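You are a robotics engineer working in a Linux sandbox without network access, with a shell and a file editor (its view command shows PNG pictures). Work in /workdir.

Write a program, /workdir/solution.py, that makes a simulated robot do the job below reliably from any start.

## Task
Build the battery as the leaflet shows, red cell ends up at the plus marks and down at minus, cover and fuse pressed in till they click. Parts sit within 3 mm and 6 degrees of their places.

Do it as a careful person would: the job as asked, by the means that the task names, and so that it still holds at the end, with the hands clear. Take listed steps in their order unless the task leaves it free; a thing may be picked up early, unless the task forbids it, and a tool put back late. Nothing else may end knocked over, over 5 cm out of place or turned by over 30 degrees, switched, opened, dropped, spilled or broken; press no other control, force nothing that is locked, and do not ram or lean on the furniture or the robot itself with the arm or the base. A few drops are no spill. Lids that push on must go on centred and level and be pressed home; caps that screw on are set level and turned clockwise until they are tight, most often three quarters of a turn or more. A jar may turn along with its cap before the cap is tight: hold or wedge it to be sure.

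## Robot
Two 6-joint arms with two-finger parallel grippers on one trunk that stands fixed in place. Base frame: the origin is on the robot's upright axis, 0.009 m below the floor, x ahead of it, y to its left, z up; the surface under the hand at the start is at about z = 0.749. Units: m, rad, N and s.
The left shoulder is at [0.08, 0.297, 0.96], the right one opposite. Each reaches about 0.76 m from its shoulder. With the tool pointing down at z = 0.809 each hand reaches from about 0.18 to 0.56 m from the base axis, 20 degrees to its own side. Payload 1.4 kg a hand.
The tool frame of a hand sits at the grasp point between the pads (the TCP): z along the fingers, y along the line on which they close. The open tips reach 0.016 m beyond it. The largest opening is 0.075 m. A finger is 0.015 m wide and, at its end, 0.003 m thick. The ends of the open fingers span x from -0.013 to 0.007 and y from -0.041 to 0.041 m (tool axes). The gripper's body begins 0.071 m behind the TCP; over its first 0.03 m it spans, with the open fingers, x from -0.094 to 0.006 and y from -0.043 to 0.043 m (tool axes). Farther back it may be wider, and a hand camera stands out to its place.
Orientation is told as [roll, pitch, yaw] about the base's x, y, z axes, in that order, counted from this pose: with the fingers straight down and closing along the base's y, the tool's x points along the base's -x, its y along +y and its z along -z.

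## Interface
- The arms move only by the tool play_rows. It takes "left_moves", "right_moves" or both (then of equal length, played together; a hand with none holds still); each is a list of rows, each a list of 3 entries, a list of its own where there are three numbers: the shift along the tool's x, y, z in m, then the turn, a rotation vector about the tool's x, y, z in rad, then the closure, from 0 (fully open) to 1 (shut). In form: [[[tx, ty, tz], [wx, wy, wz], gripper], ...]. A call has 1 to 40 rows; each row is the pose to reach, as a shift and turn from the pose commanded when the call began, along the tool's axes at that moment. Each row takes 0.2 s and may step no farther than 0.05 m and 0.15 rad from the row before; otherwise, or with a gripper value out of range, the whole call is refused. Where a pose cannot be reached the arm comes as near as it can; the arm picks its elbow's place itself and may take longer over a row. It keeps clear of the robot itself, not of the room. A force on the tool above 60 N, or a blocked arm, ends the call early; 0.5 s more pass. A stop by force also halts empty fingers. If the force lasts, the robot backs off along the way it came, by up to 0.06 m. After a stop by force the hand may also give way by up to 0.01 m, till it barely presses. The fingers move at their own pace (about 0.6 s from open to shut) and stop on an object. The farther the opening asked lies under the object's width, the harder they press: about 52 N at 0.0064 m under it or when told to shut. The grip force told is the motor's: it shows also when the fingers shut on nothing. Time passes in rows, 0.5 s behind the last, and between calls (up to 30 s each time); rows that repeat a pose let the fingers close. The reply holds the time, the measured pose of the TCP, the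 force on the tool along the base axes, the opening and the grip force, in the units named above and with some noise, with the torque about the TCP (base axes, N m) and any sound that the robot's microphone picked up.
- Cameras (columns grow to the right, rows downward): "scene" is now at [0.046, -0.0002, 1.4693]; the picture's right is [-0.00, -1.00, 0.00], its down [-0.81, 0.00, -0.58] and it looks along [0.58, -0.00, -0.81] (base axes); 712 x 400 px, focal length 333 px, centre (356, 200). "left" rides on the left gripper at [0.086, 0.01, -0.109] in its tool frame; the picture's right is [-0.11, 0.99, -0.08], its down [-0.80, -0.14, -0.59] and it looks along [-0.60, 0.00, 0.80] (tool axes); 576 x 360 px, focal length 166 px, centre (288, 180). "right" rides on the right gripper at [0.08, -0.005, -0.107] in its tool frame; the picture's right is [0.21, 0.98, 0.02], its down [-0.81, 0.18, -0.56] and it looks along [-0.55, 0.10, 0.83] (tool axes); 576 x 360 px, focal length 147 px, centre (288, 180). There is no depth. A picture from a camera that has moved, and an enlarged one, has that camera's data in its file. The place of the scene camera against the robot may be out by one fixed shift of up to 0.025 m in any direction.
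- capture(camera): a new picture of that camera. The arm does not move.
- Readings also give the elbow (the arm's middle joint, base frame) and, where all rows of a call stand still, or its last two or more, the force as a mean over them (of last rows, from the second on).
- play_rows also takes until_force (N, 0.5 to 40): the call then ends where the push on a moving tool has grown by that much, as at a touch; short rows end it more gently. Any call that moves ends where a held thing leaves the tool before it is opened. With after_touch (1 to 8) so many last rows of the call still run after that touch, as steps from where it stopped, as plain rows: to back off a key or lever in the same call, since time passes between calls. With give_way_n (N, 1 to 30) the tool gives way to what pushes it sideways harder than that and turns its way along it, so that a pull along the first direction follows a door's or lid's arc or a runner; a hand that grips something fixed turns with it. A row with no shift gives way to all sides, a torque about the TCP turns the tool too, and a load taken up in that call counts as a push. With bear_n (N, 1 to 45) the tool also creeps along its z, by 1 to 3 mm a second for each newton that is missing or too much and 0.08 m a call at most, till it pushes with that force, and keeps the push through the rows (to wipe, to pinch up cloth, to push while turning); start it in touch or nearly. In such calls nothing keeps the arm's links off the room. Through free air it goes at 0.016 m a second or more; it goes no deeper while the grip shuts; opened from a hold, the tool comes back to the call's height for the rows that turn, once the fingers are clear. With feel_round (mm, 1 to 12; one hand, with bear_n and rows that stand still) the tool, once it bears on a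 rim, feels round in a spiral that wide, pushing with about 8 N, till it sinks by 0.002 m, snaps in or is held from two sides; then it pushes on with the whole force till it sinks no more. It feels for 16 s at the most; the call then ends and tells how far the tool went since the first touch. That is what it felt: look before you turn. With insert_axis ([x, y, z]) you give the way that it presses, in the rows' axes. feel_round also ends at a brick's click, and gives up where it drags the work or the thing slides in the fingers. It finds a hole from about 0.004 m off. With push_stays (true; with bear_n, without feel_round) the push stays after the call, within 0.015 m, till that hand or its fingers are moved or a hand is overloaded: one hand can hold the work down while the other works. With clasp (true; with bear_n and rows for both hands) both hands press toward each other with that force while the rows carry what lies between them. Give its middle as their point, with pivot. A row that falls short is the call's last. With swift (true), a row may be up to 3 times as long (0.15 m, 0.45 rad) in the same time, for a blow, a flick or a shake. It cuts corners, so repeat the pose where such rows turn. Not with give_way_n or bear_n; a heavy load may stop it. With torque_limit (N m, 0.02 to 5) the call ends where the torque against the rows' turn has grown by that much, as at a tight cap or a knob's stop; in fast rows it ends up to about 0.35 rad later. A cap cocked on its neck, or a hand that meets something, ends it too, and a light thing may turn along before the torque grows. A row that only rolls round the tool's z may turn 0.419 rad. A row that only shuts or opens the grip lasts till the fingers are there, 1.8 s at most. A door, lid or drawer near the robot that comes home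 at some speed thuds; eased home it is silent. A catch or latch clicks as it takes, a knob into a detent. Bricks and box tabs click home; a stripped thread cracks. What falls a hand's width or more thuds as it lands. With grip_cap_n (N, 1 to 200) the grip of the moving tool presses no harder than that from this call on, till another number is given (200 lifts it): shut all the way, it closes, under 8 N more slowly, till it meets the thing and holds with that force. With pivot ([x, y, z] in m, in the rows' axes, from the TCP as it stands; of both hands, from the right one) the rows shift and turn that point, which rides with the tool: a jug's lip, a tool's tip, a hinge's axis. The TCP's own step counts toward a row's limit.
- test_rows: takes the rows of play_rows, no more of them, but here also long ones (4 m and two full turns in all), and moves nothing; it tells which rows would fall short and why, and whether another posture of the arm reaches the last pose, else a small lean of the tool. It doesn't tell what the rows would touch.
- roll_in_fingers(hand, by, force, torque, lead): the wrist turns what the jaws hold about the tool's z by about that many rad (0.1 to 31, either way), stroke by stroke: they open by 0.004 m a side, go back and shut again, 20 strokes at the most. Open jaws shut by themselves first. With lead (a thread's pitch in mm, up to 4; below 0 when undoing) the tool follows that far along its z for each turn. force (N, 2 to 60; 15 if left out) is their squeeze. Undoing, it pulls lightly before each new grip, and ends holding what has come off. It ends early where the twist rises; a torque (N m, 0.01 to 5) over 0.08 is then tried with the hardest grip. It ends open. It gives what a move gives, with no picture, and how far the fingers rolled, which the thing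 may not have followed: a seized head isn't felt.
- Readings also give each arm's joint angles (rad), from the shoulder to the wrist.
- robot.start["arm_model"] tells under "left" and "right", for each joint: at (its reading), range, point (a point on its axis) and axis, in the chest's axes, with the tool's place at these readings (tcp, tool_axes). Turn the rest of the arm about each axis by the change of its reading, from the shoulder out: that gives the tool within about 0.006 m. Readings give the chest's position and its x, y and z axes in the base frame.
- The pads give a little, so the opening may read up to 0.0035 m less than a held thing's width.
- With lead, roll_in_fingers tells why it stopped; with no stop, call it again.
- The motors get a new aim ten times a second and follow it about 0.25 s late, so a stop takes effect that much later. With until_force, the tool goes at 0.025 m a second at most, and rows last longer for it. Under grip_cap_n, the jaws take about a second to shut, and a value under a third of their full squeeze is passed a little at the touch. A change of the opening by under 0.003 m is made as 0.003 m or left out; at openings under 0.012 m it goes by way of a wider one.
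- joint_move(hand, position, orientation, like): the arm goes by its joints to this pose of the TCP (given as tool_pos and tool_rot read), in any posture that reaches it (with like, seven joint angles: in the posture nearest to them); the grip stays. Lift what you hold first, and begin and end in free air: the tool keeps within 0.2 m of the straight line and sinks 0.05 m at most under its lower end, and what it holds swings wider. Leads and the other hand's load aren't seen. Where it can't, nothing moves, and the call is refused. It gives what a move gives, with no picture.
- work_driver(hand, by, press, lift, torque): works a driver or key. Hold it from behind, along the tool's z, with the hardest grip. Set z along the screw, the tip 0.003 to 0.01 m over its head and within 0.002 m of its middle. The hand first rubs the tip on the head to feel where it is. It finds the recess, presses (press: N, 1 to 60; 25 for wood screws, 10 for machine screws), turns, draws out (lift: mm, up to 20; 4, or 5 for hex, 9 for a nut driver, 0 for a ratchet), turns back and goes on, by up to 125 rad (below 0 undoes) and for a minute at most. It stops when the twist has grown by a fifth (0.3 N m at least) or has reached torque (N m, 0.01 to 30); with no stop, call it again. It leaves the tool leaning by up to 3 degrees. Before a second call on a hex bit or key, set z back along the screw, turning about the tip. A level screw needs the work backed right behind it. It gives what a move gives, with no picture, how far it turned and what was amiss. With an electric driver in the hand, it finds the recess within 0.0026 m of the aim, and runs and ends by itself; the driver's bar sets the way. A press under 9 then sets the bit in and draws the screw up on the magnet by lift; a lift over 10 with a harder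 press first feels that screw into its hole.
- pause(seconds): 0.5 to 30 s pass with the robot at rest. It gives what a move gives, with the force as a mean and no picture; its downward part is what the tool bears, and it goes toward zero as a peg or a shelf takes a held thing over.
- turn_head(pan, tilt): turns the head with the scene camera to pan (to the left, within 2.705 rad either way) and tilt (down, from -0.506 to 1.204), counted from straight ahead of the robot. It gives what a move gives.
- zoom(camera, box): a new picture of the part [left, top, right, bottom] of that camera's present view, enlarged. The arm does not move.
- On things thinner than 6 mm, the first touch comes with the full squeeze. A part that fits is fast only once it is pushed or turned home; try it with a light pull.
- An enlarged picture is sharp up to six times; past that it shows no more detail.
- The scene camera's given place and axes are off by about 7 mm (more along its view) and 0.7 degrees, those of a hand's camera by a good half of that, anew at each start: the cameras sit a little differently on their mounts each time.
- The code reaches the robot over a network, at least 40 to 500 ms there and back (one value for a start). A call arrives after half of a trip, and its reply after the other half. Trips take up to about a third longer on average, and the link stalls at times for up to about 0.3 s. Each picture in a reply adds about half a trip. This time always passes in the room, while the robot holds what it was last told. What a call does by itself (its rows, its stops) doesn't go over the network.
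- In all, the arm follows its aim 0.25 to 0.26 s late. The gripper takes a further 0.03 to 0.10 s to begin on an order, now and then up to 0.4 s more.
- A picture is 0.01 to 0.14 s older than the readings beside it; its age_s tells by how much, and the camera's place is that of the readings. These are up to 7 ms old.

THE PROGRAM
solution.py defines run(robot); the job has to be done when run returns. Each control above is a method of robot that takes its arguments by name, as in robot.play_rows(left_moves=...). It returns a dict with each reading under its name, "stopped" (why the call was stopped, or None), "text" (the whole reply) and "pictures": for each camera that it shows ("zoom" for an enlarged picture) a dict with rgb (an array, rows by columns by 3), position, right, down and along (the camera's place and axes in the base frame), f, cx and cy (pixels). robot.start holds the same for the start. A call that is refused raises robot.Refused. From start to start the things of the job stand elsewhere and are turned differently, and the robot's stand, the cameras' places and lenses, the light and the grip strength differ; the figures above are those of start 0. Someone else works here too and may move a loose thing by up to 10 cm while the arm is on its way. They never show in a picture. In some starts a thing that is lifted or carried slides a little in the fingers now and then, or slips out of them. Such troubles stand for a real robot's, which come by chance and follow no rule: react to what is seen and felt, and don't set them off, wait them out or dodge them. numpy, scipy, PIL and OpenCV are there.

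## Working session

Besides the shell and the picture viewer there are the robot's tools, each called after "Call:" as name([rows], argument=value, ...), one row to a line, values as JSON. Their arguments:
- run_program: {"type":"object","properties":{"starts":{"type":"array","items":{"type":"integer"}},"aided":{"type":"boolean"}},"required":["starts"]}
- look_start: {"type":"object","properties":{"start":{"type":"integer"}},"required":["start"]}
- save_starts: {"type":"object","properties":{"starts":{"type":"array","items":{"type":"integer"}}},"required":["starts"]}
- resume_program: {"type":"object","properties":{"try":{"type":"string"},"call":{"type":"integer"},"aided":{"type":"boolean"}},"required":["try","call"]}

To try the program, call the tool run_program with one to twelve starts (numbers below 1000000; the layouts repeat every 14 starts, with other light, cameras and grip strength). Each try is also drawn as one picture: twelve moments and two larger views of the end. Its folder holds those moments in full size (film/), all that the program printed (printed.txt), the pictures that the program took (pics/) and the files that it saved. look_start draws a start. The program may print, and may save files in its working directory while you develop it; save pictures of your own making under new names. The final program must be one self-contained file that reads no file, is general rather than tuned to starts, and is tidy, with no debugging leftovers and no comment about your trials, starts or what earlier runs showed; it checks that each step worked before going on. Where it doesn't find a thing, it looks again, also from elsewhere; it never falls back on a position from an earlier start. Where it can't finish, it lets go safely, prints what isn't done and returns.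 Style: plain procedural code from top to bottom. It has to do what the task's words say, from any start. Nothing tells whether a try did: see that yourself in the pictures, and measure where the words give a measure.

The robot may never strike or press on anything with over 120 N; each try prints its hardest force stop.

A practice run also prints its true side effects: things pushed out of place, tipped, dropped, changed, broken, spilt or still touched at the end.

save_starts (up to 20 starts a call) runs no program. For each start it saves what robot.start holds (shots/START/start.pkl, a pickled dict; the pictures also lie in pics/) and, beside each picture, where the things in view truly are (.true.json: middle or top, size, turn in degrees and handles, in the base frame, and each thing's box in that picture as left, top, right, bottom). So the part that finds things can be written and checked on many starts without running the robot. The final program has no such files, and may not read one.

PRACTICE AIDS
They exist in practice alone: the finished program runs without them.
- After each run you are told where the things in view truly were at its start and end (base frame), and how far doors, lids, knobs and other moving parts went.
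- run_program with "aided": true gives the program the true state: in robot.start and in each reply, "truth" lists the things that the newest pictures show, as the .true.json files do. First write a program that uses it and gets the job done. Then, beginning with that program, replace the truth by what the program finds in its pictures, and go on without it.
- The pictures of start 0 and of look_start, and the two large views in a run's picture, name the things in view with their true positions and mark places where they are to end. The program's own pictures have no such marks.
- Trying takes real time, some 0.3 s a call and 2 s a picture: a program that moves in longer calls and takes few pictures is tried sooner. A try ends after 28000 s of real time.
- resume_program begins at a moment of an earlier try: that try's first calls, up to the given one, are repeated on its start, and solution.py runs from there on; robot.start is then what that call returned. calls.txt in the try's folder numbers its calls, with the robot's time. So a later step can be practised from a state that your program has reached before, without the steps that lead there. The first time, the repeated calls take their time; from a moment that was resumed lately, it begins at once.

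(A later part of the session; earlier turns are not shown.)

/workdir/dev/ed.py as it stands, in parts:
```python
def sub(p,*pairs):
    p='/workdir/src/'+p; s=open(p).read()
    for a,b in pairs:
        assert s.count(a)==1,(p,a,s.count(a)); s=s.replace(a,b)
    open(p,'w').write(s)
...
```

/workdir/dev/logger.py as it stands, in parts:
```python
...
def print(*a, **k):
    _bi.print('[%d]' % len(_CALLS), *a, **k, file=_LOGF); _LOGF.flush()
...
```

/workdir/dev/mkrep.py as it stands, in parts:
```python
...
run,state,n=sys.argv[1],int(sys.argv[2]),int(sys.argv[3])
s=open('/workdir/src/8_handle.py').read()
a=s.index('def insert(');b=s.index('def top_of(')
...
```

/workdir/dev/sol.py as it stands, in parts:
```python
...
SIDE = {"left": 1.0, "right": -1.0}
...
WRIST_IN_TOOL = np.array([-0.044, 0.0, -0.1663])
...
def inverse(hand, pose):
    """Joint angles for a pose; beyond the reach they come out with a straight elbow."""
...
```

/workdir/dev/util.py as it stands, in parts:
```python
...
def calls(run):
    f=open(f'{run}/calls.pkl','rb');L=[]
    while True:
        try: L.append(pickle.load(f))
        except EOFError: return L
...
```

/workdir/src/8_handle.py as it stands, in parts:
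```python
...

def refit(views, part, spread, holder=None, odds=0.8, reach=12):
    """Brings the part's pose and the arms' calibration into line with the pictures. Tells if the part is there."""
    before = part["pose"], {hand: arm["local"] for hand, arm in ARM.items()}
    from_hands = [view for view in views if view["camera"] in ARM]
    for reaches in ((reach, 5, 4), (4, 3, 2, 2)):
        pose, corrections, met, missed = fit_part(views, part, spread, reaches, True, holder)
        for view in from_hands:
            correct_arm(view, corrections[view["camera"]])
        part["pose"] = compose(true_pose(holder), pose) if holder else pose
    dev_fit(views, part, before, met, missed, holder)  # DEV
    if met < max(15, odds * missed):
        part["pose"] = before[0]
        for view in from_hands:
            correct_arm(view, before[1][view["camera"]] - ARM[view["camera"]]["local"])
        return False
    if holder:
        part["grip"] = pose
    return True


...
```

```bash
cd /workdir && cat src/9_job.py
```

```text
# ---------------------------------------------------------------- the job

WORKING_DISTANCE = 0.38
CLICKING = ("cover", "fuse")


def build_order(robot):
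    """The leaflet's steps as (kind, seat on the board): back row, then front row, each with its plus marks first."""
    view, redness = look_at(robot, "scene", at(KIT["board"], (LABEL_U, 0, 0))), []
    for u, v in POCKETS:
        r, g, _ = np.median(sample(view["image"], project(view, at(KIT["board"], circle(LABEL_U + u, v, 0.7, 7)[None, :, :3])))[0], axis=0)
        redness.append((r - g) / (r + g + 1))
    plus = [(k % 2 == 1) == (np.median(redness[1::2]) > np.median(redness[::2])) for k in range(len(POCKETS))]
    order = sorted(range(len(POCKETS)), key=lambda k: (-POCKETS[k][0], not plus[k]))
    return ([("cell", ((*POCKETS[k], SEATS["cell"][0]), FLAT if plus[k] else UPSIDE_DOWN)) for k in order]
            + [(kind, ((0, 0, SEATS[kind][0]), FLAT)) for kind in ("spacer", "contact board", "cover", "fuse")])


def seat_pose(kind, seat):
    if kind == "fuse":
        cover = built("cover")[0]["pose"]
        return at(cover, (0, 0, SOCKET_TOP - SEATS[kind][1])), rz(heading(cover[1][:, 0]))
    return at(KIT["board"], seat[0]), KIT["board"][1] @ seat[1]


def look_from_elsewhere(robot):
    """Seeks the missing parts all over the table, and with the hands' cameras behind what hides them from the head."""
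    take_stock(robot, wide=True)
    for hand, side in SIDE.items():
        if any(map(missing, SOLIDS)):
            ARM[hand]["opening"] = FULL_OPENING
            travel(robot, hand, (at(KIT["board"], (70, -40 * side, 200)), tool_axes(-1.3 * side, 0.5)))
            views = [look(robot, hand, at(KIT["board"], corners((-60, v - 90, 0), (170, v + 90, 0)))) for v in (0, 170 * side)]
            align_hand(views[0])
            seek_missing([dict(view, pose=views[0]["pose"]) for view in views], ())
            go_to_rest(robot, hand)


def look_closer(robot, part):
    """Has the part found afresh, with a near picture from a hand."""
    middle = middle_of(part)
    hand = "left" if middle[1] > 0 else "right"
    watch(robot, hand, np.r_[middle[:2], KIT["board"][0][2] + 0.1])
    KIT["near_views"] = close_views(robot, [hand], part, middle)
    go_to_rest(robot, hand)
    forget(part)


def candidates(kind, pose):
    """The loose parts for a seat of this pose; those that have the wrong end up only if there are no others."""
    parts = [part for part in KIT["loose"] if part["kind"] == kind]
    return [part for part in parts if part["pose"][1][2, 2] * pose[1][2, 2] > -0.5] or parts * (not missing(kind))


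def plan_step(kind, seat):
    """The next pick and place for this step. What lies loose on the battery is taken first."""
    pose = seat_pose(kind, seat)
    parts, stray = candidates(kind, pose), next((part for part in KIT["loose"] if over_battery(middle_of(part), 5)), None)
    if stray and not any(part is stray for part in parts):
        return plan_move(stray, None, True)
    if kind == "fuse":
        pose = at(pose, FUSE_LEANING[0]), pose[1] @ FUSE_LEANING[1]
    drops = {"cell": [(0, 0), (0.006, 0.3), (0.012, 0.6)], "fuse": [(0.004, 0), (0.0052, 1)]}.get(kind, [(0, 0), (0.003, 1)])
    goal = stand(height_maps(others(stray)), kind, pose, drops, SEATS[kind][1] * KIT["scale"] + 0.015)
    for regrasp in (False, True):
        plans = list(filter(None, [plan_move(part, goal, regrasp) for part in ([stray] if stray else parts)]))
        if any(plan["cost"] < 9 for plan in plans):
            break
    return min(plans, key=lambda plan: plan["cost"], default=None)


def carry_out(robot, plan):
    """One pick and place, from rest to rest. Tells if the part was left at its seat."""
    hand, part, at_seat = plan["hand"], plan["part"], False
    print("PLAN", part["kind"], hand, round(plan["cost"], 1), plan["last"], plan["drop"], plan["number"], round(plan["grasp"]["width"], 3), within(KIT["board"], plan["from"][0]).round(), within(KIT["board"], plan["to"][0]).round())  # DEV
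    worked = take(robot, plan)
    if worked and not plan["last"]:
        put_down(robot, plan)
    elif worked:
        worked = insert(robot, plan)
        if part["kind"] == "fuse":
            go_to_rest(robot, OTHER[hand])
        at_seat = worked or not holding(hand, plan["grasp"])
        if at_seat:
            print("let go", worked, ARM[hand]["width"])  # DEV
            let_go(robot, hand, plan["grasp"]["opening"])
        else:
            put_aside(robot, plan)
    if not worked:
        KIT["failed"].append((part["kind"], hand, plan["number"]))
    go_to_rest(robot, hand)
    return at_seat


def make_room(robot, part):
    """Where the fingers don't fit round a part, puts its neighbour aside or draws it into the open. Tells if there was a way."""
    now, alone = [len(stand(height_maps(parts), part["kind"], part["pose"], [(0, 0)])) for parts in (others(part), KIT["built"])]
    nearest = sorted(KIT["loose"], key=lambda other: norm(middle_of(other) - middle_of(part)))
    plan = plan_move(nearest[1], None, True) if alone > now else None
    if plan:
        carry_out(robot, plan)
        return True
    way = plan_drag(part)
    print("DRAG", way and (way[0], way[2]))  # DEV
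    if way:
        drag(robot, part, *way)
    return bool(way)


def height_over_seat(robot, part, seat):
    """How high (mm) the part stands over its seat; None if it isn't there, and infinite if it is askew."""
    (entry, enough), fuse = SEATS[part["kind"]][1::2], part["kind"] == "fuse"
    part["pose"] = seat
    views = close_views(robot, ("scene", *SIDE), part, middle_of(part))
    if not refit(views, part, STANDING_PROUD, odds=1.3):
        poses = [shifted(seat, rise * KIT["scale"] * UP) for rise in np.linspace(0, entry, 4 + int(entry / 12))]
        start_from_best(views, part, poses + fuse * [(poses[2][0], seat[1] @ rx(lean)) for lean in (-0.45, 0.45)], ASKEW)
        if not refit(views, part, ASKEW):
            return None
    off, axis = within(seat, part["pose"][0]), part["pose"][1][:, 2] @ seat[1]
    print("SEATED", part["kind"], off.round(1), np.degrees(np.arcsin(axis[:2])).round(1))  # DEV
    upright = np.all(np.abs(axis[:2]) < ((0.25, 0.6) if fuse else 0.06))
    return (part["pose"][0] - seat[0])[2] / KIT["scale"] if upright and norm(off[:2]) < 2.7 + fuse and abs(off[2]) < enough + 1.5 else np.inf


def settle(robot, part, seat):
    """Checks the loose part in its seat and presses it home where that is needed. If it is home, it counts as built."""
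    clicking = part["kind"] in CLICKING
    for presses in range(4):
        height = height_over_seat(robot, part, seat)
        if height is None or height == np.inf:
            break
        if height < 1.8 and (not clicking or KIT["clicks"] or presses == 3):
            forget(part)
            KIT["built"].append(dict(part, seat=seat, silent=clicking and not KIT["clicks"]))
            KIT.update(failed=[], clicks=0)
            return True
        if presses < 3:
            press_home(robot, part, (55 if clicking else 15) + 15 * min(presses, 1))
    print("The", part["kind"], "is not in its seat.")
    part["propped"] = True
    return False


def check_stack(robot):
    """After a mishap, sees whether the parts that only lie on the cells are still in their seats."""
    while KIT["built"] and KIT["built"][-1]["kind"] in ON_RAILS:
        part = KIT["built"].pop()
        height = height_over_seat(robot, part, part["seat"])
        if height is not None and height < 1.8:
            KIT["built"].append(part)
            return
        KIT["loose"].append(part)


def start_up(robot):
    """Finds the kit board and calibrates by it. Tells if that worked."""
    renew_aims(robot)
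    glide(robot, {hand: [rest_angles(hand)] for hand in SIDE})
    for pan, tilt in ((-0.1, 1.0), (0.2, 0.9), (-0.4, 0.9), (0.0, 1.15)):
        robot.turn_head(pan=pan, tilt=tilt)
        KIT["camera"] = camera_pose(robot.capture(camera="scene")["pictures"]["scene"])
        views = find_board(robot) and survey(robot, False)
        if views:
            seek_missing(views, (), SEARCH_ORDER[:3])
            sight_fingers(robot)
            return sight_board(robot) or (find_board(robot) and sight_board(robot))
    return False


def clear_the_way(robot, goal):
    """Puts on the board the loose parts that it would run into on its way to the goal."""
    for _ in range(5):
        take_stock(robot)
        reach = within(KIT["board"], goal[0])[0]
        strays = [part for part in KIT["loose"] if not on_board(middle_of(part))
                  and np.all(np.abs(within(KIT["board"], middle_of(part))[:2] - (reach / 2, 0)) < (175 + abs(reach) / 2, 315))]
        plan = next(filter(None, (plan_move(part, None, True) for part in strays)), None)
        if plan is None:
            return
        carry_out(robot, plan)


def move_board(robot, goal):
    """Slides the board to the goal. Tells if it is there."""
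    for _ in range(3):
        clear_the_way(robot, goal)
        slide_board(robot, goal)
        print("BOARD", ((KIT["board"][0] - goal[0]) * 1000).round(1), np.degrees(turn_vector(KIT["board"][1] @ goal[1].T)).round(1))  # DEV
        if norm((KIT["board"][0] - goal[0])[:2]) < 0.012:
            return True
    return False


def try_step(robot, kind, seat):
    """One move toward having a part of this kind in this seat. Tells if there was any to make."""
    if not take_stock(robot):
        return False
    pose = seat_pose(kind, seat)
    for part in KIT["loose"]:
        if part["kind"] == kind and norm(part["pose"][0] - pose[0]) < 0.006 and part["pose"][1][:, 2] @ pose[1][:, 2] > 0.8:
            if settle(robot, part, pose):
                return True
    plan = plan_step(kind, seat)
    if not plan:
        for part in candidates(kind, pose)[:1]:
            look_closer(robot, part)
        look_from_elsewhere(robot)
        plan = plan_step(kind, seat)
    if not plan:
        return any(make_room(robot, part) for part in candidates(kind, pose))
    if not (carry_out(robot, plan) and settle(robot, plan["part"], pose)) and plan["last"]:
        check_stack(robot)
    return True


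def build(robot):
    """Takes the leaflet's steps in turn, as far as they can be done. Gives those that are left."""
    steps, done, tries = build_order(robot), len(KIT["built"]), 0
    while len(KIT["built"]) < len(steps) and tries < 12:
        dev_save(len(KIT["built"]))  # DEV
        tries += 1 if try_step(robot, *steps[len(KIT["built"])]) else 5
        if len(KIT["built"]) > done:
            done, tries = len(KIT["built"]), 0
    return steps[len(KIT["built"]):]


def do_job(robot):
    """Gives a list of what is not done."""
    if not start_up(robot):
        return ["the kit board was not found, and nothing is built"]
    KIT["home"] = home = KIT["board"]
    dev_save("start")  # DEV
    move_board(robot, shifted(home, home[1][:, 0] * (WORKING_DISTANCE - home[0][0])))
    sight_board(robot)
    KIT["clicks"] = 0
    left = [kind for kind, _ in build(robot)]
    faults = [f"{left.count(kind)} x {kind} to be built in" for kind in SOLIDS if kind in left]
    faults += ["no click was heard from the " + part["kind"] for part in KIT["built"] if part["silent"]]
    dev_save("built")  # DEV
    if not move_board(robot, home):
        faults.append("the kit board is not quite back in its place")
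    return faults


def run(robot):
    set_up(robot)
    try:
        faults = do_job(robot)
    except robot.Refused as refusal:
        faults = [f"only {len(KIT['built'])} parts are built in, since the robot refused a call ({refusal})"]
        for hand, arm in ARM.items():
            let_go(robot, hand, min(arm["width"] + 0.014, FULL_OPENING) * 1000)
    print("Not done: " + "; ".join(faults) + "." if faults else "The battery is built.")
```

```bash
cd /workdir && cat src/1_geometry.py src/2_motion.py
```

```text
"""Builds the e-bike battery of the leaflet: ten cells, spacer, contact board, cover and fuse.

The kit board is drawn into easy reach by its handles and pushed back at the end. Its printed label
serves to calibrate the cameras and the arms. Every part is measured before it is taken, again in the
fingers, and once more in its place.

Shapes of the kit are given in its own millimetres and scaled by what is measured; all else is in
metres and radians in the base frame. A pose is a pair (position, rotation matrix).
"""
import functools
import itertools

import cv2
import numpy as np
from scipy.optimize import least_squares
from scipy.spatial import ConvexHull
from scipy.spatial.distance import cdist
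from scipy.spatial.transform import Rotation

# ---------------------------------------------------------------- the robot

SIDE = {"left": 1.0, "right": -1.0}
OTHER = {"left": "right", "right": "left"}
UP = np.array([0.0, 0.0, 1.0])
DOWN = np.diag([-1.0, 1.0, -1.0])
UPPER_ARM, FOREARM, WRIST, CRANK = 0.264, 0.2523, 0.074, 0.2402
WRIST_IN_TOOL = np.array([-0.044, 0.0, -0.1663])
JOINT_LOW = np.array([-2.5, -1.5, 0.6, -1.48, -1.45, -1.98])
JOINT_HIGH = np.array([2.5, 2.0, 2.9, 1.48, 1.45, 1.98])
JOINT_STIFFNESS = np.array([80.0, 80.0, 80.0, 10.0, 10.0, 10.0])
JOINT_DROOP = np.array([0, 0.0015, 0.0038, 0, 0, 0])
JOINT_GIVE = np.array([0, 0.0006, 0.002, 0.009, 0.016, 0])
FULL_OPENING = 0.075
WORK_HEIGHT = 0.757    # roughly; the hands' cameras measure it
TIP = np.array([0.0, 0.0, 0.017])

ARM = {}    # for each hand: its aim, its readings and its calibration
KIT = {}    # the board's pose and scale, the scene camera, and what is known of the parts


# ---------------------------------------------------------------- geometry

def rx(a):
    c, s = np.cos(a), np.sin(a)
    return np.array([[1, 0, 0], [0, c, -s], [0, s, c]])


def ry(a):
    c, s = np.cos(a), np.sin(a)
    return np.array([[c, 0, s], [0, 1, 0], [-s, 0, c]])


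def rz(a):
    c, s = np.cos(a), np.sin(a)
    return np.array([[c, -s, 0], [s, c, 0], [0, 0, 1]])


def turn(vector):
    return cv2.Rodrigues(np.array(vector, float))[0]


def turn_vector(R):
    return Rotation.from_matrix(R).as_rotvec()


def norm(v):
    return float(np.linalg.norm(v))


def unit(v):
    return np.asarray(v, float) / max(norm(v), 1e-12)


def wrap(a, period=2 * np.pi):
    return (a + period / 2) % period - period / 2


def heading(v):
    return np.arctan2(v[1], v[0])


def compose(a, b):
    return a[0] + a[1] @ b[0], a[1] @ b[1]


def invert(a):
    return -a[1].T @ a[0], a[1].T


def shifted(pose, by):
    return pose[0] + by, pose[1]


def between(a, b, t):
    return a[0] + t * (b[0] - a[0]), a[1] @ turn(t * turn_vector(a[1].T @ b[1]))


def tool_axes(bearing, lean=0.0, roll=0.0):
    """Fingers down, leaning so that they point toward the bearing, and rolled about their own line."""
    return rz(bearing) @ ry(-lean) @ rz(roll) @ DOWN


def shoulder(hand):
    return np.array([0.06, 0.3 * SIDE[hand], 0.96])


def forward(hand, q):
    a, b, c = q[1], q[1] + q[2] - CRANK, q[1] + q[2] + q[3]
    out = 0.02 + UPPER_ARM * np.sin(a) + FOREARM * np.sin(b) + WRIST * np.sin(c)
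    up = UPPER_ARM * np.cos(a) + FOREARM * np.cos(b) + WRIST * np.cos(c)
    R = rz(q[0]) @ ry(c) @ rx(q[4]) @ rz(q[5])
    return shoulder(hand) + rz(q[0]) @ [out, 0, up] - R @ WRIST_IN_TOOL, R


def inverse(hand, pose):
    """Joint angles for a pose; beyond the reach they come out with a straight elbow."""
    w = pose[0] + pose[1] @ WRIST_IN_TOOL - shoulder(hand)
    bearing = heading(w)
    M = rz(-bearing) @ pose[1]
    c = np.arctan2(M[0, 2], M[2, 2]) % (2 * np.pi)
    M = ry(-c) @ M
    out, up = np.hypot(w[0], w[1]) - 0.02 - WRIST * np.sin(c), w[2] - WRIST * np.cos(c)
    bend = np.arccos(np.clip((out ** 2 + up ** 2 - UPPER_ARM ** 2 - FOREARM ** 2) / (2 * UPPER_ARM * FOREARM), -1, 1))
    a = np.arctan2(out, up) - np.arctan2(FOREARM * np.sin(bend), UPPER_ARM + FOREARM * np.cos(bend))
    return np.array([bearing, a, bend + CRANK, c - a - bend - CRANK,
                     np.arctan2(-M[1, 2], M[2, 2]), np.arctan2(-M[0, 1], M[0, 0])])


def joint_margin(q):
    return min((q - JOINT_LOW).min(), (JOINT_HIGH - q).min())


def jacobian(hand, q, point=(0, 0, 0)):
    """Shift of a point given in the tool frame, and turn of the tool, for each joint (6 x 6)."""
    p, R = forward(hand, q)
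    columns = []
    for d in np.eye(6) * 1e-5:
        p1, R1 = forward(hand, q + d)
        W = R1 @ R.T
        columns.append(np.r_[p1 - p + (R1 - R) @ point, W[2, 1], W[0, 2], W[1, 0]] / 1e-5)
    return np.array(columns).T


def weight_torques(q):
    c = q[1] + q[2] + q[3]
    hand = 0.5 * (ry(c) @ rx(q[4]))[:, 2]
    pitch = 0.96 * np.sin(c) + hand[0]
    elbow = pitch + 4.9 * np.sin(q[1] + q[2] - CRANK)
    return np.array([0, elbow + 8.2 * np.sin(q[1]), elbow, pitch, -hand[1] * np.cos(c), 0])


def joint_error(q, errors):
    """How far the links lie from the motors' readings: the errors of the zeros, and the give under weight."""
    return errors[:6] + JOINT_DROOP + JOINT_GIVE * weight_torques(q)


def reading_shift(q, errors):
    """The readings make up for most of the shift that the wrist's zeros cause, though less as the elbow straightens."""
    shift = errors[6:9] + [0.004 + 0.228 * errors[3], 0.16 * errors[4], -0.041 * errors[3]]
    return shift / (1 + (20 * shift @ rz(q[0])[:, 0] / max(q[2] - CRANK, 0.3)) ** 2)


def stooped(hand, pose, way=1):
    """The pose with the tilt of the arm's mount added, or taken off."""
    return compose((0.96 * UP, turn((0.0026 * SIDE[hand] * way, -0.014 * way, 0))), shifted(pose, -0.96 * UP))


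def link_pose(hand, q, errors):
    links = inverse(hand, shifted(forward(hand, q), reading_shift(q, errors))) + joint_error(q, errors)
    return stooped(hand, forward(hand, links))


def true_pose(hand, q=None):
    """Where the tool is at these readings of the motors, or at the present ones."""
    arm = ARM[hand]
    return link_pose(hand, (arm["q"] if q is None else q) + arm["local"], arm["errors"])


def motor_angles(hand, pose):
    errors = ARM[hand]["errors"]
    q = inverse(hand, stooped(hand, pose, -1))
    if q[2] < CRANK + 0.01:
        return q
    pose = forward(hand, q - joint_error(q - errors[:6], errors))
    for _ in range(2):
        q = inverse(hand, shifted(pose, -reading_shift(q, errors)))
    return q - ARM[hand]["local"]


def reachable(hand, pose):
    return joint_margin(motor_angles(hand, pose)) > 0


# ---------------------------------------------------------------- moving

def take_readings(reply):
    KIT["clicks"] += any(sound in str(reply.get("heard")) for sound in ("click", "snap"))
    for hand, arm in ARM.items():
        R = Rotation.from_euler("xyz", reply[hand + "_tool_rot"]).as_matrix() @ DOWN
        arm["q"] = inverse(hand, (np.array(reply[hand + "_tool_pos"]), R))
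        arm["width"] = reply[hand + "_width"]
        arm["force"] = np.array(reply[hand + "_wrist_force"])


def set_up(robot):
    KIT.clear()
    KIT.update(scale=0.001, f=robot.start["pictures"]["scene"]["f"], board=(WORK_HEIGHT * UP, np.eye(3)),
               loose=[], built=[], failed=[], clicks=0)
    for hand in SIDE:
        model, picture = robot.start["arm_model"][hand], robot.start["pictures"][hand]
        pose = np.add(model["tcp"], robot.start["chest position"]), Rotation.from_matrix(model["tool_axes"]).as_matrix().T
        ARM[hand] = {"aim": inverse(hand, pose), "opening": FULL_OPENING, "f": picture["f"],
                     "mount": compose(invert(pose), camera_pose(picture)), "errors": np.zeros(15),
                     "local": np.zeros(6), "moves": np.zeros(6), "tips": [], "sightings": [],
                     "lag": np.array([0.006, 0.003, 0.0175, 0.02, 0.018, 0.0145]),
                     "sag": np.array([0, 0.004, 0.003, 0, 0, 0])}
    take_readings(robot.start)


def joint_lag(hand, q):
    """How far friction keeps each joint behind its aim."""
    return ARM[hand]["lag"] + [0, 0.0027 * abs(weight_torques(q)[1]), 0, 0, 0, 0]


def renew_aims(robot):
    """Gives each arm an absolute aim, from which the relative rows can be counted. Any stop resets both."""
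    for hand, arm in ARM.items():
        arm["aim"] = arm["q"]
        for rise in (0.0, 0.01, 0.03):
            p, R = shifted(forward(hand, np.clip(arm["q"], JOINT_LOW - 0.04, JOINT_HIGH + 0.04)), rise * UP)
            try:
                take_readings(robot.joint_move(hand=hand, position=p.tolist(),
                                               orientation=Rotation.from_matrix(R @ DOWN).as_euler("xyz").tolist()))
            except robot.Refused:
                continue
            arm["aim"] = inverse(hand, (p, R))
            break


def play(robot, aims):
    """Plays a list of joint aims for one or both hands. Tells if they ran to their end."""
    poses = {hand: [forward(hand, ARM[hand]["aim"])] for hand in aims}
    for row in zip(*aims.values()):
        ends = {hand: (poses[hand][-1], forward(hand, np.clip(q, JOINT_LOW - [0, 0, 0.15, 0.045, 0.07, 0.07], JOINT_HIGH + 0.045)))
                for hand, q in zip(aims, row)}
        n = 1 + int(max(max(norm(b[0] - a[0]) / 0.049, norm(turn_vector(a[1].T @ b[1])) / 0.148) for a, b in ends.values()))
        for hand, (a, b) in ends.items():
            poses[hand] += [between(a, b, (i + 1) / n) for i in range(n)]
    for first in range(0, len(next(iter(poses.values()))) - 1, 40):
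        moves = {}
        for hand, path in poses.items():
            closure = float(np.clip(1 - ARM[hand]["opening"] / FULL_OPENING, 0, 1))
            part = path[first + 1:first + 41]
            steps = [compose(invert(path[first]), pose) for pose in part]
            moves[hand + "_moves"] = [[p.tolist(), turn_vector(R).tolist(), closure] for p, R in steps]
            ARM[hand]["aim"] = inverse(hand, part[-1])
        try:
            reply = robot.play_rows(**moves)
            take_readings(reply)
        except robot.Refused as refusal:
            reply = {"stopped": str(refusal) or "refused"}
        if reply["stopped"] or "out of reach" in reply["text"]:
            print("A move was stopped:", reply["stopped"] or "out of reach")
            renew_aims(robot)
            return False
    return True


def lead_friction(hand, path):
    """Aims that make the joints follow the path in spite of their friction, and each joint's last way."""
    arm = ARM[hand]
    path = np.array(path)
    ways, aims = np.zeros_like(path), path.copy()
    for j, least in enumerate((0.0015, 0.004, 0.004, 0.003, 0.003, 0.003)):
        way, mark = 0.0, path[0, j]
        for k in range(1, len(path)):
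            if way * (path[k, j] - mark) > 0:
                mark = path[k, j]
            else:
                ahead = path[k:, j] - mark
                far = ahead[np.abs(ahead) > least]
                if len(far) and np.sign(far[0]) != way and np.abs(ahead[:2]).max() > least:
                    way = np.sign(far[0])
                    aims[k, j] = mark + way * max(abs(ahead[0]), min(1.5 * (way * ahead).max(), 3 * least))
            ways[k, j] = way
    ways[0] = ways[1]
    aims = [q + way * joint_lag(hand, q) - arm["sag"] for q, way in zip([*aims, path[-1]], [*ways, ways[-1]])]
    return aims + aims[-1:], ways[-1]


def glide(robot, routes, speed=0.2, free=True):
    """Takes one or both hands smoothly along lists of motor angles. In free air the friction is learnt."""
    routes = {hand: np.array([ARM[hand]["q"], *route]) for hand, route in routes.items()}
    lengths = {}
    for hand, route in routes.items():
        poses = [forward(hand, q) for q in route]
        lengths[hand] = np.cumsum([0] + [max(norm(b[0] - a[0]), 0.33 * norm(turn_vector(a[1].T @ b[1])), 1e-6)
                                         for a, b in zip(poses, poses[1:])])
    n = 1 + int(max(s[-1] for s in lengths.values()) / (0.2 * speed))
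    pace = np.ones(n) if n < 2 else np.r_[0.5, np.ones(n - 1), 0.6, 0.25]
    share = np.r_[0, np.cumsum(pace) / pace.sum()]
    aims, ways, paths = {}, {}, {}
    for hand, route in routes.items():
        paths[hand] = np.array([np.interp(share * lengths[hand][-1], lengths[hand], column) for column in route.T]).T
        aims[hand], ways[hand] = lead_friction(hand, paths[hand])
    if not play(robot, aims):
        return False
    for hand, path in paths.items():
        arm = ARM[hand]
        ran = free & (np.abs(path[-1] - path[max(0, len(path) - 5)]) > 0.02)
        error = np.clip(arm["q"] - path[-1], -0.012, 0.012) * ran * np.maximum(0.07, 1 / (arm["moves"] + 3))
        arm["lag"] -= error * ways[hand]
        arm["sag"] += error * [0.3, 1, 1, 0.7, 0.3, 0.3]
        arm["moves"] += ran
        print("glide", hand, ((arm["q"] - path[-1]) * 1000).round(), ((forward(hand, arm["q"])[0] - forward(hand, path[-1])[0]) * 1000).round(1), ways[hand], arm["force"], arm["width"])  # DEV
    return True


def straight(hand, poses):
    """Motor angles along straight lines from the present pose through the given ones."""
    route = []
    for a, b in zip([true_pose(hand), *poses], poses):
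        n = 1 + int(max(norm(b[0] - a[0]) / 0.02, norm(turn_vector(a[1].T @ b[1])) / 0.15))
        route += [np.clip(motor_angles(hand, between(a, b, (i + 1) / n)), JOINT_LOW, JOINT_HIGH) for i in range(n)]
    return route


def move(robot, hand, *poses, speed=0.1, free=True):
    return glide(robot, {hand: straight(hand, poses)}, speed, free)


def set_opening(robot, hand, opening):
    ARM[hand]["opening"] = opening
    play(robot, {hand: [ARM[hand]["aim"]] * 3})
    return ARM[hand]["width"]


def rest_pose(hand):
    """Beside the board, with the hand's camera looking over it from under the fingers."""
    return np.array([0.31, 0.44 * SIDE[hand], 0.99]), tool_axes(-0.65 * SIDE[hand], 0.62)


def rest_angles(hand):
    return motor_angles(hand, rest_pose(hand))


def shortfall(hand, goal, points):
    """What points of the tool lack of their places at the goal, and how each joint moves them."""
    p, R = true_pose(hand)
    return goal[0] - p + points @ (goal[1] - R).T, np.array([jacobian(hand, ARM[hand]["q"], point)[:3] for point in points])


def trim(robot, hand, goal, points, tolerance):
    """Turns the wrist till a swing of the shoulder alone would bring the points to the goal. Tells if any turn was needed.

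    Small moves of all joints at once are not precise; the wrist's alone are.
    """
    for attempt in range(7):
        miss, J = shortfall(hand, goal, points)
        swing = J[:, :2, 1] / J[:, 2, 1].mean()
        miss = (miss[:, :2] - swing * miss[:, 2].mean()).ravel() / np.sqrt(len(points))
        J = (J[:, :2, 3:] - swing[..., None] * J[:, 2, 3:].mean(0)).reshape(-1, 3) / np.sqrt(len(points))
        step = np.linalg.solve(J.T @ J + np.diag([1e-4, 1e-4, 2e-4]), J.T @ miss)
        step = np.sign(step) * np.maximum(np.abs(step), 0.0031) * (np.abs(step) * np.linalg.norm(J, axis=0) > 0.5 * tolerance)
        print("trim", hand, round(norm(miss) * 1000, 2), (step * 1000).round(1), (ARM[hand]["q"] * 1000).round(1))  # DEV
        if norm(miss) < tolerance * (1 + 0.1 * attempt) or not step.any():
            break
        if not play(robot, {hand: lead_friction(hand, [ARM[hand]["q"], ARM[hand]["q"] + np.r_[0, 0, 0, step]])[0]}):
            break
    return attempt > 0


def strain(hand, force, point=TIP):
    """How far the joints' aims must lie ahead for the point of the tool to push with this force."""
    return jacobian(hand, inverse(hand, true_pose(hand)), point)[:3].T @ force / JOINT_STIFFNESS


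def bear(robot, hand, force, point=TIP, rub=0.0, aside=0.0):
    """Pushes down with so many newtons; if asked, also rubbing round with a sideways force, or with a steady one."""
    arm = ARM[hand]
    aim = arm["q"] - arm["sag"] + strain(hand, aside - force * UP, point)
    aims = list(np.linspace(arm["aim"], aim, 5)[1:])
    if rub:
        aims += [aim + rub * min(1, (20 - k) / 6) * (strain(hand, rz(k)[:, 0], point) + [0, 0, 0, 0, 0, 0.02 * np.sin(0.6 * k)]) for k in range(21)]
    return play(robot, {hand: aims})
```

```bash
cd /workdir && cat src/7_plan.py
```

```text
# ---------------------------------------------------------------- planning

MAP_CORNER, MAP_SIZE = np.array([0.0, -0.75]), (900, 1500)
CLEARANCES = ((1, np.inf), (2, 8.0), (4, 2.5), (7, 0.8), (12, 0.2))    # what it costs to come nearer than so many mm
TRUNK = [corners((-0.1, -0.6, 0.0), (0.165, 0.6, 0.88)), corners((-0.1, -0.4, 0.0), (0.135, 0.4, 0.99))]
SPARE_SPOTS = [(75, 185), (75, 130), (88, 60), (88, 0), (88, -60), (-90, -115), (-60, -110), (-95, -240),
               (-100, -92), (-103, -30), (-120, 60)]


def map_cells(points):
    return np.clip(np.round((points[:, :2] - MAP_CORNER) * 1000).astype(np.int32), 0, np.subtract(MAP_SIZE, 1))


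def height_maps(parts):
    """The heights of all that is in the way, on a millimetre grid, widened by each of the clearances."""
    heights = np.full(MAP_SIZE, KIT["board"][0][2] - KIT["scale"] * BOARD_THICKNESS, np.float32)
    leaflet = at(KIT["home"], block(230, 0, 70, 200, 0, 300))
    for solid in sorted(fixtures() + solids_of(parts) + [leaflet] + TRUNK, key=lambda solid: solid[:, 2].max()):
        cv2.fillConvexPoly(heights, cv2.convexHull(map_cells(solid)[:, ::-1].astype(np.int32)), solid[:, 2].max())
    return [cv2.dilate(heights, cv2.getStructuringElement(cv2.MORPH_ELLIPSE, (2 * r + 1,) * 2)) for r, _ in CLEARANCES]


def crowding(maps, pose, cloud):
    """What it costs to have these points, given in the frame of the pose, so near to other things."""
    points = pose[0] + cloud @ pose[1].T
    (i, j), z, worst = map_cells(points).T, points[:, 2] + 0.001, 0.0
    for heights, (_, cost) in zip(maps[::-1], CLEARANCES[::-1]):
        under = heights[i, j] > z
        if not under.any():
            break
        i, j, z, worst = i[under], j[under], z[under], cost
    return worst


def skin(solid, step):
    """Points all over a convex solid."""
    points = [solid]
    for a, b, c in solid[ConvexHull(solid).simplices]:
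        n = 1 + int(max(norm(b - a), norm(c - a), norm(c - b)) / step)
        i, j = np.triu_indices(n + 1)
        points.append(a + np.outer(i / n, b - a) + np.outer(1 - j / n, c - a))
    points = np.vstack(points)
    return points[np.unique(np.round(points / step), axis=0, return_index=True)[1]]


@functools.lru_cache(maxsize=None)
def gripper_cloud(hand, opening):
    """Points on the gripper, in the tool's frame, at an opening in whole millimetres."""
    solids = gripper_solids(hand, opening / 1000)
    return np.vstack([skin(s, 0.002) for s in solids[:2]] + [skin(s, 0.007) for s in solids[2:4]]
                     + [skin(s + 0.003 * np.sign(s - s.mean(0)), 0.011) for s in solids[4:]])


def part_cloud(kind):
    return np.vstack([skin(solid, 5.0) for solid in SOLIDS[kind]]) * KIT["scale"]


def backed(pose, distance=0.012):
    """The tool drawn back along its fingers."""
    return shifted(pose, -distance * pose[1][:, 2])


def grasp(point, axes, pad, width, cost=0.0, spare=14, aside=0.0):
    """A grasp in the part's frame, with the given point of the pads (tool frame, m) at the part's point (mm)."""
    width, pose = width * KIT["scale"], (np.multiply(point, KIT["scale"]) - axes @ pad, axes)
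    return {"pose": pose, "approach": shifted(backed(pose), aside), "width": width, "cost": cost,
            "opening": round(min(1000 * width + spare, 1000 * FULL_OPENING))}


def mid_pad(depth):
    """The middle of the pads, so many millimetres from their ends."""
    return TIP + np.array([0, 0, -depth]) / 1000


def pad_corner(axes, way):
    """The end of the pads that reaches farthest that way."""
    return TIP + np.array([6.2 * np.clip(6 * axes[:, 0] @ way, -1, 1), 0, 0]) / 1000


def leaning(bearing, degrees):
    return [tool_axes(bearing, np.radians(lean)) for lean in degrees]


def grasps_from_behind(width, depth, places, leans):
    return [grasp(UPSIDE_DOWN @ [0, v, -depth], UPSIDE_DOWN @ R, pad_corner(R, -UP), width, 3, 18)
            for v in places for R in leaning(np.pi / 2, leans)]


def grasps_of(kind):
    upright, across = (-20, -10, 0, 10, 20, 30, 40), np.pi / 2
    if kind == "cell":
        return ([grasp(end @ [0, 0, 32.5 - down], end @ R, mid_pad(depth), 18, cost)
                 for end in (FLAT, UPSIDE_DOWN) for down, depth, cost in ((6.3, 5, 0.6), (12, 9, 0.0))
                 for R in leaning(0, (-50, -44, -15, 0, 10, 20, 30, 40, 52, 58))]
                + [grasp((0, 0, 0), R, mid_pad(6), 18) for R in leaning(0, (-120, -90, -60, 60, 90, 120))]
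                + [grasp(end @ [0, 0, z], end @ R, mid_pad(4), 18, 6, 8) for end in (FLAT, UPSIDE_DOWN) for z in (-26, -13, 0, 13, 26)
                   for R in leaning(0, (72, 90, 108, 128))]
                + [grasp((0, 0, 0), ON_END @ DOWN, mid_pad(depth), 64.4, 10 - depth, 10) for depth in (2, -4)])
    if kind == "spacer":
        return ([grasp((0, v, 7), R, mid_pad(4.5), 47, abs(v) / 30) for v in (0, -22, 22, -42, 42) for R in leaning(across, upright)]
                + [grasp((0, v, 8), R, mid_pad(2.5), 47, 3, 12) for v in (-15, 15) for R in leaning(across, (0, 10))]
                + grasps_from_behind(47, 7.5, (-35, -10, 15), (0, 25, 50, 53)))
    if kind == "contact board":
        return ([grasp(4 * R[:, 2] * [1, 1, 0] + [0, 0, 2.6], R, pad_corner(R, -UP), width)
                 for bearing, width in ((0, 32), (across, 16)) for R in leaning(bearing, upright)]
                + grasps_from_behind(42, 6.5, (-35, -10, 15), (0, 25, 50, 53)))
    if kind == "cover":
        return ([grasp((0, 0, COVER_TOP - 14), R, mid_pad(9), 53, 0, 16) for R in leaning(across, upright)]
                + [grasp((0, v, COVER_TOP - 14), R, mid_pad(9), 53, 3, 16) for v in (-44, 44) for R in leaning(across, (-45, 0, 25, 50))]
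                + [grasp(4 * R[:, 2] * [1, 1, 0] + [0, 0, COVER_TOP + 1.0], R, pad_corner(R, -UP), 26.2, 1.5, aside=0.011 * (1 + R[2, 2]) * UP)
                   for R in leaning(0, (-41, -36, 0, 15, 30, 45, 52, 58, 70, 80, 89))]
                + [grasp((-21, 0, COVER_TOP / 2), ON_SIDE.T @ R, mid_pad(7), COVER_TOP, 4, 10)
                   for bearing in (-across, across) for R in leaning(bearing, upright)]
                + grasps_from_behind(53, 24, (-38, 0), (-40, 0, 25, 50)))
    flat = (56, 60, 75, 90, 105, 120, 130, 138, -42, -50, -60, -75, -90, -105, -120, -124)
    return ([grasp((2.4 * np.sign(R[0, 2]), 0, np.interp(R[2, 2], (-0.5, 0, 0.75), (17.3, 13, 9.6))), R,
                   pad_corner(R, (np.sign(R[0, 2]), 0, 0)), 18.8, 0, 12) for R in leaning(0, flat)]
            + [grasp((2.4, 0, 9.45), ON_SIDE.T @ R, pad_corner(R, -UP), 18.9, 3, 12)
               for bearing in (-across, across) for R in leaning(bearing, (-10, 0, 10))]
            + [grasp((0, 0, 14), R, mid_pad(4), 18.8, 0, 12) for R in leaning(0, (-15, 0, 15, 30, 160, 180, 200))]
            + [grasp((0, 0, 6), R, pad_corner(R, UP), 15.1, 2, 12) for R in leaning(0, (146, 160, 180, 200, 215, 228, 234))]
            + [grasp((0, 0, 14), R, mid_pad(3), 4.6, 6) for R in leaning(across, (-142, -40, 0, 55, 128))])


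def twins(kind, pose):
    """The poses in which the part looks the same as in this one."""
    n = 24 if kind == "cell" else 2
    return [(pose[0], pose[1] @ rz(2 * np.pi * k / n)) for k in range(n)]


def pose_cost(maps, hand, pose, opening, rise=0.025):
    """How awkward it is to bring the tool to this pose; infinite where it can't be done."""
    if pose[1][2, 2] > -0.45:
        return np.inf
    q = motor_angles(hand, pose)
    margin = joint_margin(q)
    if margin > 0.02:
        margin = min(margin, joint_margin(motor_angles(hand, shifted(pose, rise * UP))))
    if margin <= 0.02:
        return np.inf
    cloud = gripper_cloud(hand, opening)
    cost = crowding(maps, pose, cloud)
    if cost < np.inf:
        cost = max(cost, crowding(maps, backed(pose), cloud))
    return cost + 0.05 / margin + 3 * (1 + pose[1][2, 2]) + 0.3 * (q[4] ** 2 + q[5] ** 2)


def stand(maps, kind, pose, drops, rise=0.025):
    """For each hand and grasp, the best way to hold the part in this pose: (cost, twin, height of letting go)."""
    table = {}
    for hand, (k, hold) in itertools.product(SIDE, enumerate(grasps_of(kind))):
        ways = []
        for twin in twins(kind, pose):
            tool = compose(twin, hold["pose"])
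            if abs(tool[1][2, 1]) < 0.4 and tool[1][2, 2] < -0.45 and joint_margin(inverse(hand, tool)) > -0.1:
                ways += [(pose_cost(maps, hand, shifted(tool, drop * UP), hold["opening"], rise - drop) + price, twin, drop)
                         for drop, price in drops]
        best = min(ways, key=lambda way: way[0], default=(np.inf,))
        if best[0] < np.inf:
            table[hand, k] = (best[0] + hold["cost"] / 2 + 0.5 * KIT["failed"].count((kind, hand, k)) ** 2, *best[1:])
    return table


def spare_poses(maps, part):
    """Free places on the board, in sight of the head, where the part can be put down to be taken afresh."""
    kind, cloud, poses = part["kind"], part_cloud(part["kind"]), []
    middle = SOLIDS[kind][0].mean(0)
    faces = {"cell": [FLAT, UPSIDE_DOWN, ON_SIDE], "cover": [FLAT, ON_SIDE], "fuse": [ON_SIDE, UPSIDE_DOWN]}.get(kind, [FLAT])
    if flipped(part):
        faces += [UPSIDE_DOWN] if kind in ON_RAILS else [UPSIDE_DOWN, ON_END]
    unseen = hidden(KIT["camera"][0], at(KIT["board"], [(u - 20, v, 0) for u, v in SPARE_SPOTS]), solids_of(others(part)))
    for (u, v), face in itertools.product(np.array(SPARE_SPOTS)[~unseen], faces):
        for angle in np.radians(np.arange(0, 360 if abs(face[2, 2]) < 0.5 else 30 if kind == "cell" else 180, 45 if kind == "cell" else 30)):
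            R = KIT["board"][1] @ rz(angle) @ face
            pose = at((at(KIT["board"], (u, v, resting_height(kind, face))), R), -middle), R
            if crowding(maps, pose, cloud) < 0.5:
                poses.append(pose)
    return poses


def toppling(maps, kind, poses):
    """The table of ways to stand a flat part on its end so that, when let go, it tips into one of these poses."""
    table = {}
    for pose, end in itertools.product(poses, (-1, 1)):
        hinge, R = np.array([0, -end * SOLIDS[kind][0][:, 1].max(), 0]), rx(1.2 * end)
        for key, way in stand(maps, kind, (at(pose, hinge - R @ hinge), pose[1] @ R), [(0, 0)]).items():
            table[key] = min(way, table.get(key, way), key=lambda way: way[0])
    return table


def best_link(a, b):
    """The cheapest hand and grasp that serve in both tables: (cost, key)."""
    return min(((a[key][0] + b[key][0], key) for key in a if key in b), default=(np.inf, None))


def plan_move(part, goal, regrasp):
    """The first pick and place on the cheapest way to the goal's table, or, with no goal, to a free place."""
    kind, maps = part["kind"], height_maps(others(part))
    spare, turn_over = spare_poses(maps, part) if regrasp else [], goal is not None and kind in ON_RAILS and flipped(part)
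    if turn_over:
        goal = toppling(maps, kind, [pose for pose in spare if pose[1][2, 2] > 0])
    drops = [(0, 0), (0.007, 3)] if kind == "fuse" else [(0, 0)]
    tables = [stand(maps, kind, part["pose"], [(0, 0)]), goal or {}] + [stand(maps, kind, pose, drops) for pose in spare]
    best, open_ends = {0: (0.0, None, None)}, [0]
    while open_ends:
        i = min(open_ends, key=lambda n: best[n][0])
        open_ends.remove(i)
        if i == 1 or (i and goal is None):
            cost, j, (hand, k) = best[i]
            return {"cost": cost, "part": part, "hand": hand, "number": k, "grasp": grasps_of(kind)[k], "from": tables[0][hand, k][1],
                    "to": tables[j][hand, k][1], "drop": tables[j][hand, k][2], "last": j == 1 and not turn_over}
        picks = {key: way for key, way in tables[i].items() if not way[2]}
        for j in range(1, len(tables)):
            cost, key = best_link(picks, tables[j])
            if best[i][0] + cost + 2 < best.get(j, (np.inf,))[0]:
                best[j] = (best[i][0] + cost + 2, *(best[i][1:] if i else (j, key)))
                open_ends += [j] * (j not in open_ends)
    return None


def plan_drag(part):
    """How to draw a low part under the fingertips to where it can be grasped: (hand, tool's axes, shift), or None."""
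    maps, top, ways = height_maps(others(part)), top_of(part), []
    cloud = part["pose"][0] + part_cloud(part["kind"]) @ part["pose"][1].T
    for distance, angle in itertools.product((0.02, 0.04, 0.06, 0.09), np.radians(np.arange(0, 360, 15))):
        steps = np.outer(np.linspace(0, distance, 7), KIT["board"][1] @ rz(angle)[:, 0])
        rubs = [np.sum(maps[0][tuple(map_cells(cloud + step).T)] > cloud[:, 2] + 0.003) for step in steps]
        end = top + 1.2 * steps[-1]
        if max(rubs) > rubs[0] or floor_height(end) != floor_height(top) or end[0] < min(top[0], 0.25):
            continue
        ease = min((way[0] for way in stand(maps, part["kind"], shifted(part["pose"], steps[-1]), [(0, 0)]).values()), default=np.inf)
        for hand, bearing, lean in itertools.product(SIDE if ease < np.inf else (), range(-90, 91, 30), (0, 15)):
            R = KIT["board"][1] @ tool_axes(*np.radians([bearing, lean]))
            cost = max(pose_cost(maps, hand, (top + step - R @ TIP, R), 0) for step in steps[::2])
            ways.append((cost + ease + 40 * distance + lean / 10, hand, R, steps[-1]))
    best = min(ways, key=lambda way: way[0], default=(np.inf,))
    return best[1:] if best[0] < np.inf and top[2] - floor_height(top) < 0.03 else None
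```

```bash
cd /workdir && cp -r src dev/src_c12b && cat > dev/x.py <<'EOF'
from ed import *
sub('8_handle.py',
 ("holder=None, odds=0.8, reach=12):", "holder=None, odds=None, reach=12):"),
 ("    if met < max(15, odds * missed):", "    if met < max(15, (odds or (0.8 if part[\"kind\"] == \"fuse\" else 0.55)) * missed):"))
EOF
cd dev && python3 x.py && cd .. && cat dev/util.py | head -40 && cat mis.sh && grep -l "would meet" runs/0[45]*/log.txt
```

```text
import pickle,glob,json,numpy as np,cv2,os
np.set_printoptions(precision=4,suppress=True,linewidth=200)
def calls(run):
    f=open(f'{run}/calls.pkl','rb');L=[]
    while True:
        try: L.append(pickle.load(f))
        except EOFError: return L
def pic(run,i):
    f=[g for g in glob.glob(f'{run}/pics/{i:03d}_*.png')][0]
    c=json.load(open(f[:-4]+'.json'))
    c={k:(np.array(v) if isinstance(v,list) else v) for k,v in c.items()}
    c['rgb']=cv2.imread(f)[:,:,::-1].copy()
    return c
def pics(run):
    """my call number -> file"""
    L=calls(run); F=sorted(glob.glob(f'{run}/pics/*.png'),key=lambda f:int(os.path.basename(f).split('_')[0]))
    idx=[i for i,c in enumerate(L) if i>0 and c[2]['pictures']]
    F=F[len(F)-len(idx):] if idx else []
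    return dict(zip(idx,F))
_P={}
def pic(run,i):
    if run not in _P: _P[run]=(pics(run),calls(run))
    P,L=_P[run]
    c=dict(list(L[i][2]['pictures'].values())[0]); c['rgb']=cv2.imread(P[i])[:,:,::-1].copy(); c['name']=L[i][1]['camera']
    return c
#!/bin/bash
for d in /workdir/runs/$1_start*; do echo "== ${d##*/} $(tail -1 $d/log.txt | cut -c1-100)"; grep -h "\] The .*\.$\|lost\|stopped\|TEXT" $d/log.txt | grep -v "heard: snap\|battery is built" | sed 's/  */ /g' | cut -c1-90 | tr '\n' ' ' | cut -c1-900; echo; done
runs/051_start186/log.txt
runs/054_start200/log.txt
```

```bash
cd /workdir/dev && cat > t_body.py <<'EOF'
import glob,sys
from util import *
import sol as S
from scipy.spatial.transform import Rotation
rows=[]
for run in sorted(glob.glob('../runs/05[14]_start*')+glob.glob('../runs/048_start*')):
    L=calls(run)
    for i,c in enumerate(L):
        r=c[2]
        if 'left_tool_pos' not in r: continue
        for h in S.SIDE:
            if c[0]=='play_rows' and h+'_moves' in c[1]:
                R=Rotation.from_euler('xyz',r[h+'_tool_rot']).as_matrix()@S.DOWN
                p=np.array(r[h+'_tool_pos']); q=S.inverse(h,(p,R)); w=p+R@S.WRIST_IN_TOOL
                rows.append((q[0]*S.SIDE[h],w[0],w[1]*S.SIDE[h],w[2],'would meet' in r['text'],run[-12:],i,h))
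rows.sort(key=lambda r:r[0])
seen=set()
for r in rows[:400]:
    k=(r[5],r[6]//30,r[4])
    if k in seen: continue
    seen.add(k); print(np.round(r[:4],3),*r[4:])
    if len(seen)>30: break
print([ (np.round(r[:4],3),*r[4:]) for r in rows if r[4]])
EOF
python3 t_body.py
```

```text
[-1.241  0.221 -0.171  0.999] False 051_start187 331 right
[-1.24   0.221 -0.17   1.024] False 051_start187 328 right
[-1.228  0.225 -0.161  1.004] False 054_start196 194 right
[-1.216  0.231 -0.161  1.014] False 048_start168 426 right
[-1.212  0.231 -0.157  1.017] False 048_start178 453 right
[-1.206  0.234 -0.155  1.019] False 054_start206 426 right
[-1.201  0.242 -0.169  1.018] False 051_start188 222 right
[-1.2    0.241 -0.166  1.017] False 048_start174 219 right
[-1.199  0.243 -0.169  0.988] False 054_start202 236 right
[-1.198  0.243 -0.169  1.008] False 054_start202 240 right
[-1.192  0.239 -0.151  1.   ] False 051_start183 452 right
[-1.19   0.239 -0.146  0.998] False 048_start169 414 right
[-1.188  0.24  -0.146  1.025] False 054_start197 397 right
[-1.185  0.242 -0.148  1.024] False 051_start183 449 right
[-1.184  0.236 -0.132  0.937] False 051_start184 554 right
[-1.177  0.222 -0.091  1.028] False 048_start168 621 left
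[-1.173  0.218 -0.076  0.985] True 051_start186 701 left
[-1.167  0.22  -0.074  1.012] True 054_start200 596 left
[-1.166  0.222 -0.078  0.955] False 048_start168 571 left
[-1.164  0.253 -0.149  1.033] False 054_start196 326 right
[-1.163  0.257 -0.157  1.021] False 054_start200 186 right
[-1.162  0.245 -0.129  1.036] False 051_start189 542 left
[-1.16   0.257 -0.152  1.004] False 054_start196 331 right
[-1.156  0.251 -0.133  0.998] False 051_start187 400 right
[-1.154  0.263 -0.158  1.02 ] False 048_start172 193 right
[-1.151  0.264 -0.157  1.015] False 051_start186 213 right
[-1.15   0.266 -0.161  1.036] False 054_start207 345 right
[-1.149  0.265 -0.157  1.037] False 048_start179 291 right
[-1.144  0.252 -0.122  1.04 ] False 048_start175 522 left
[-1.143  0.251 -0.119  1.038] False 054_start203 511 left
[-1.143  0.23  -0.072  1.006] False 051_start184 610 left
[(array([-1.173,  0.218, -0.076,  0.985]), True, '051_start186', 701, 'left'), (array([-1.172,  0.219, -0.076,  0.987]), True, '051_start186', 694, 'left'), (array([-1.167,  0.22 , -0.074,  1.012]), True, '054_start200', 596, 'left')]
```

```bash
cd /workdir && cat > dev/x.py <<'EOF'
from ed import *
sub('7_plan.py',
 ("    return cost + 0.05 / margin + 3 * (1 + pose[1][2, 2]) + 0.3 * (q[4] ** 2 + q[5] ** 2)",
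  "    wrist = pose[0] + pose[1] @ WRIST_IN_TOOL\n    at_chest = wrist[0] < 0.226 and abs(wrist[1]) < 0.12 and wrist[1] * SIDE[hand] < 0\n"
  "    return cost + 0.05 / margin + 3 * (1 + pose[1][2, 2]) + 0.3 * (q[4] ** 2 + q[5] ** 2) + 2.5 * at_chest"))
EOF
cd dev && python3 x.py && cd .. && ./build.sh && cp -r src dev/src_c13a
```

```text
(no output)
```

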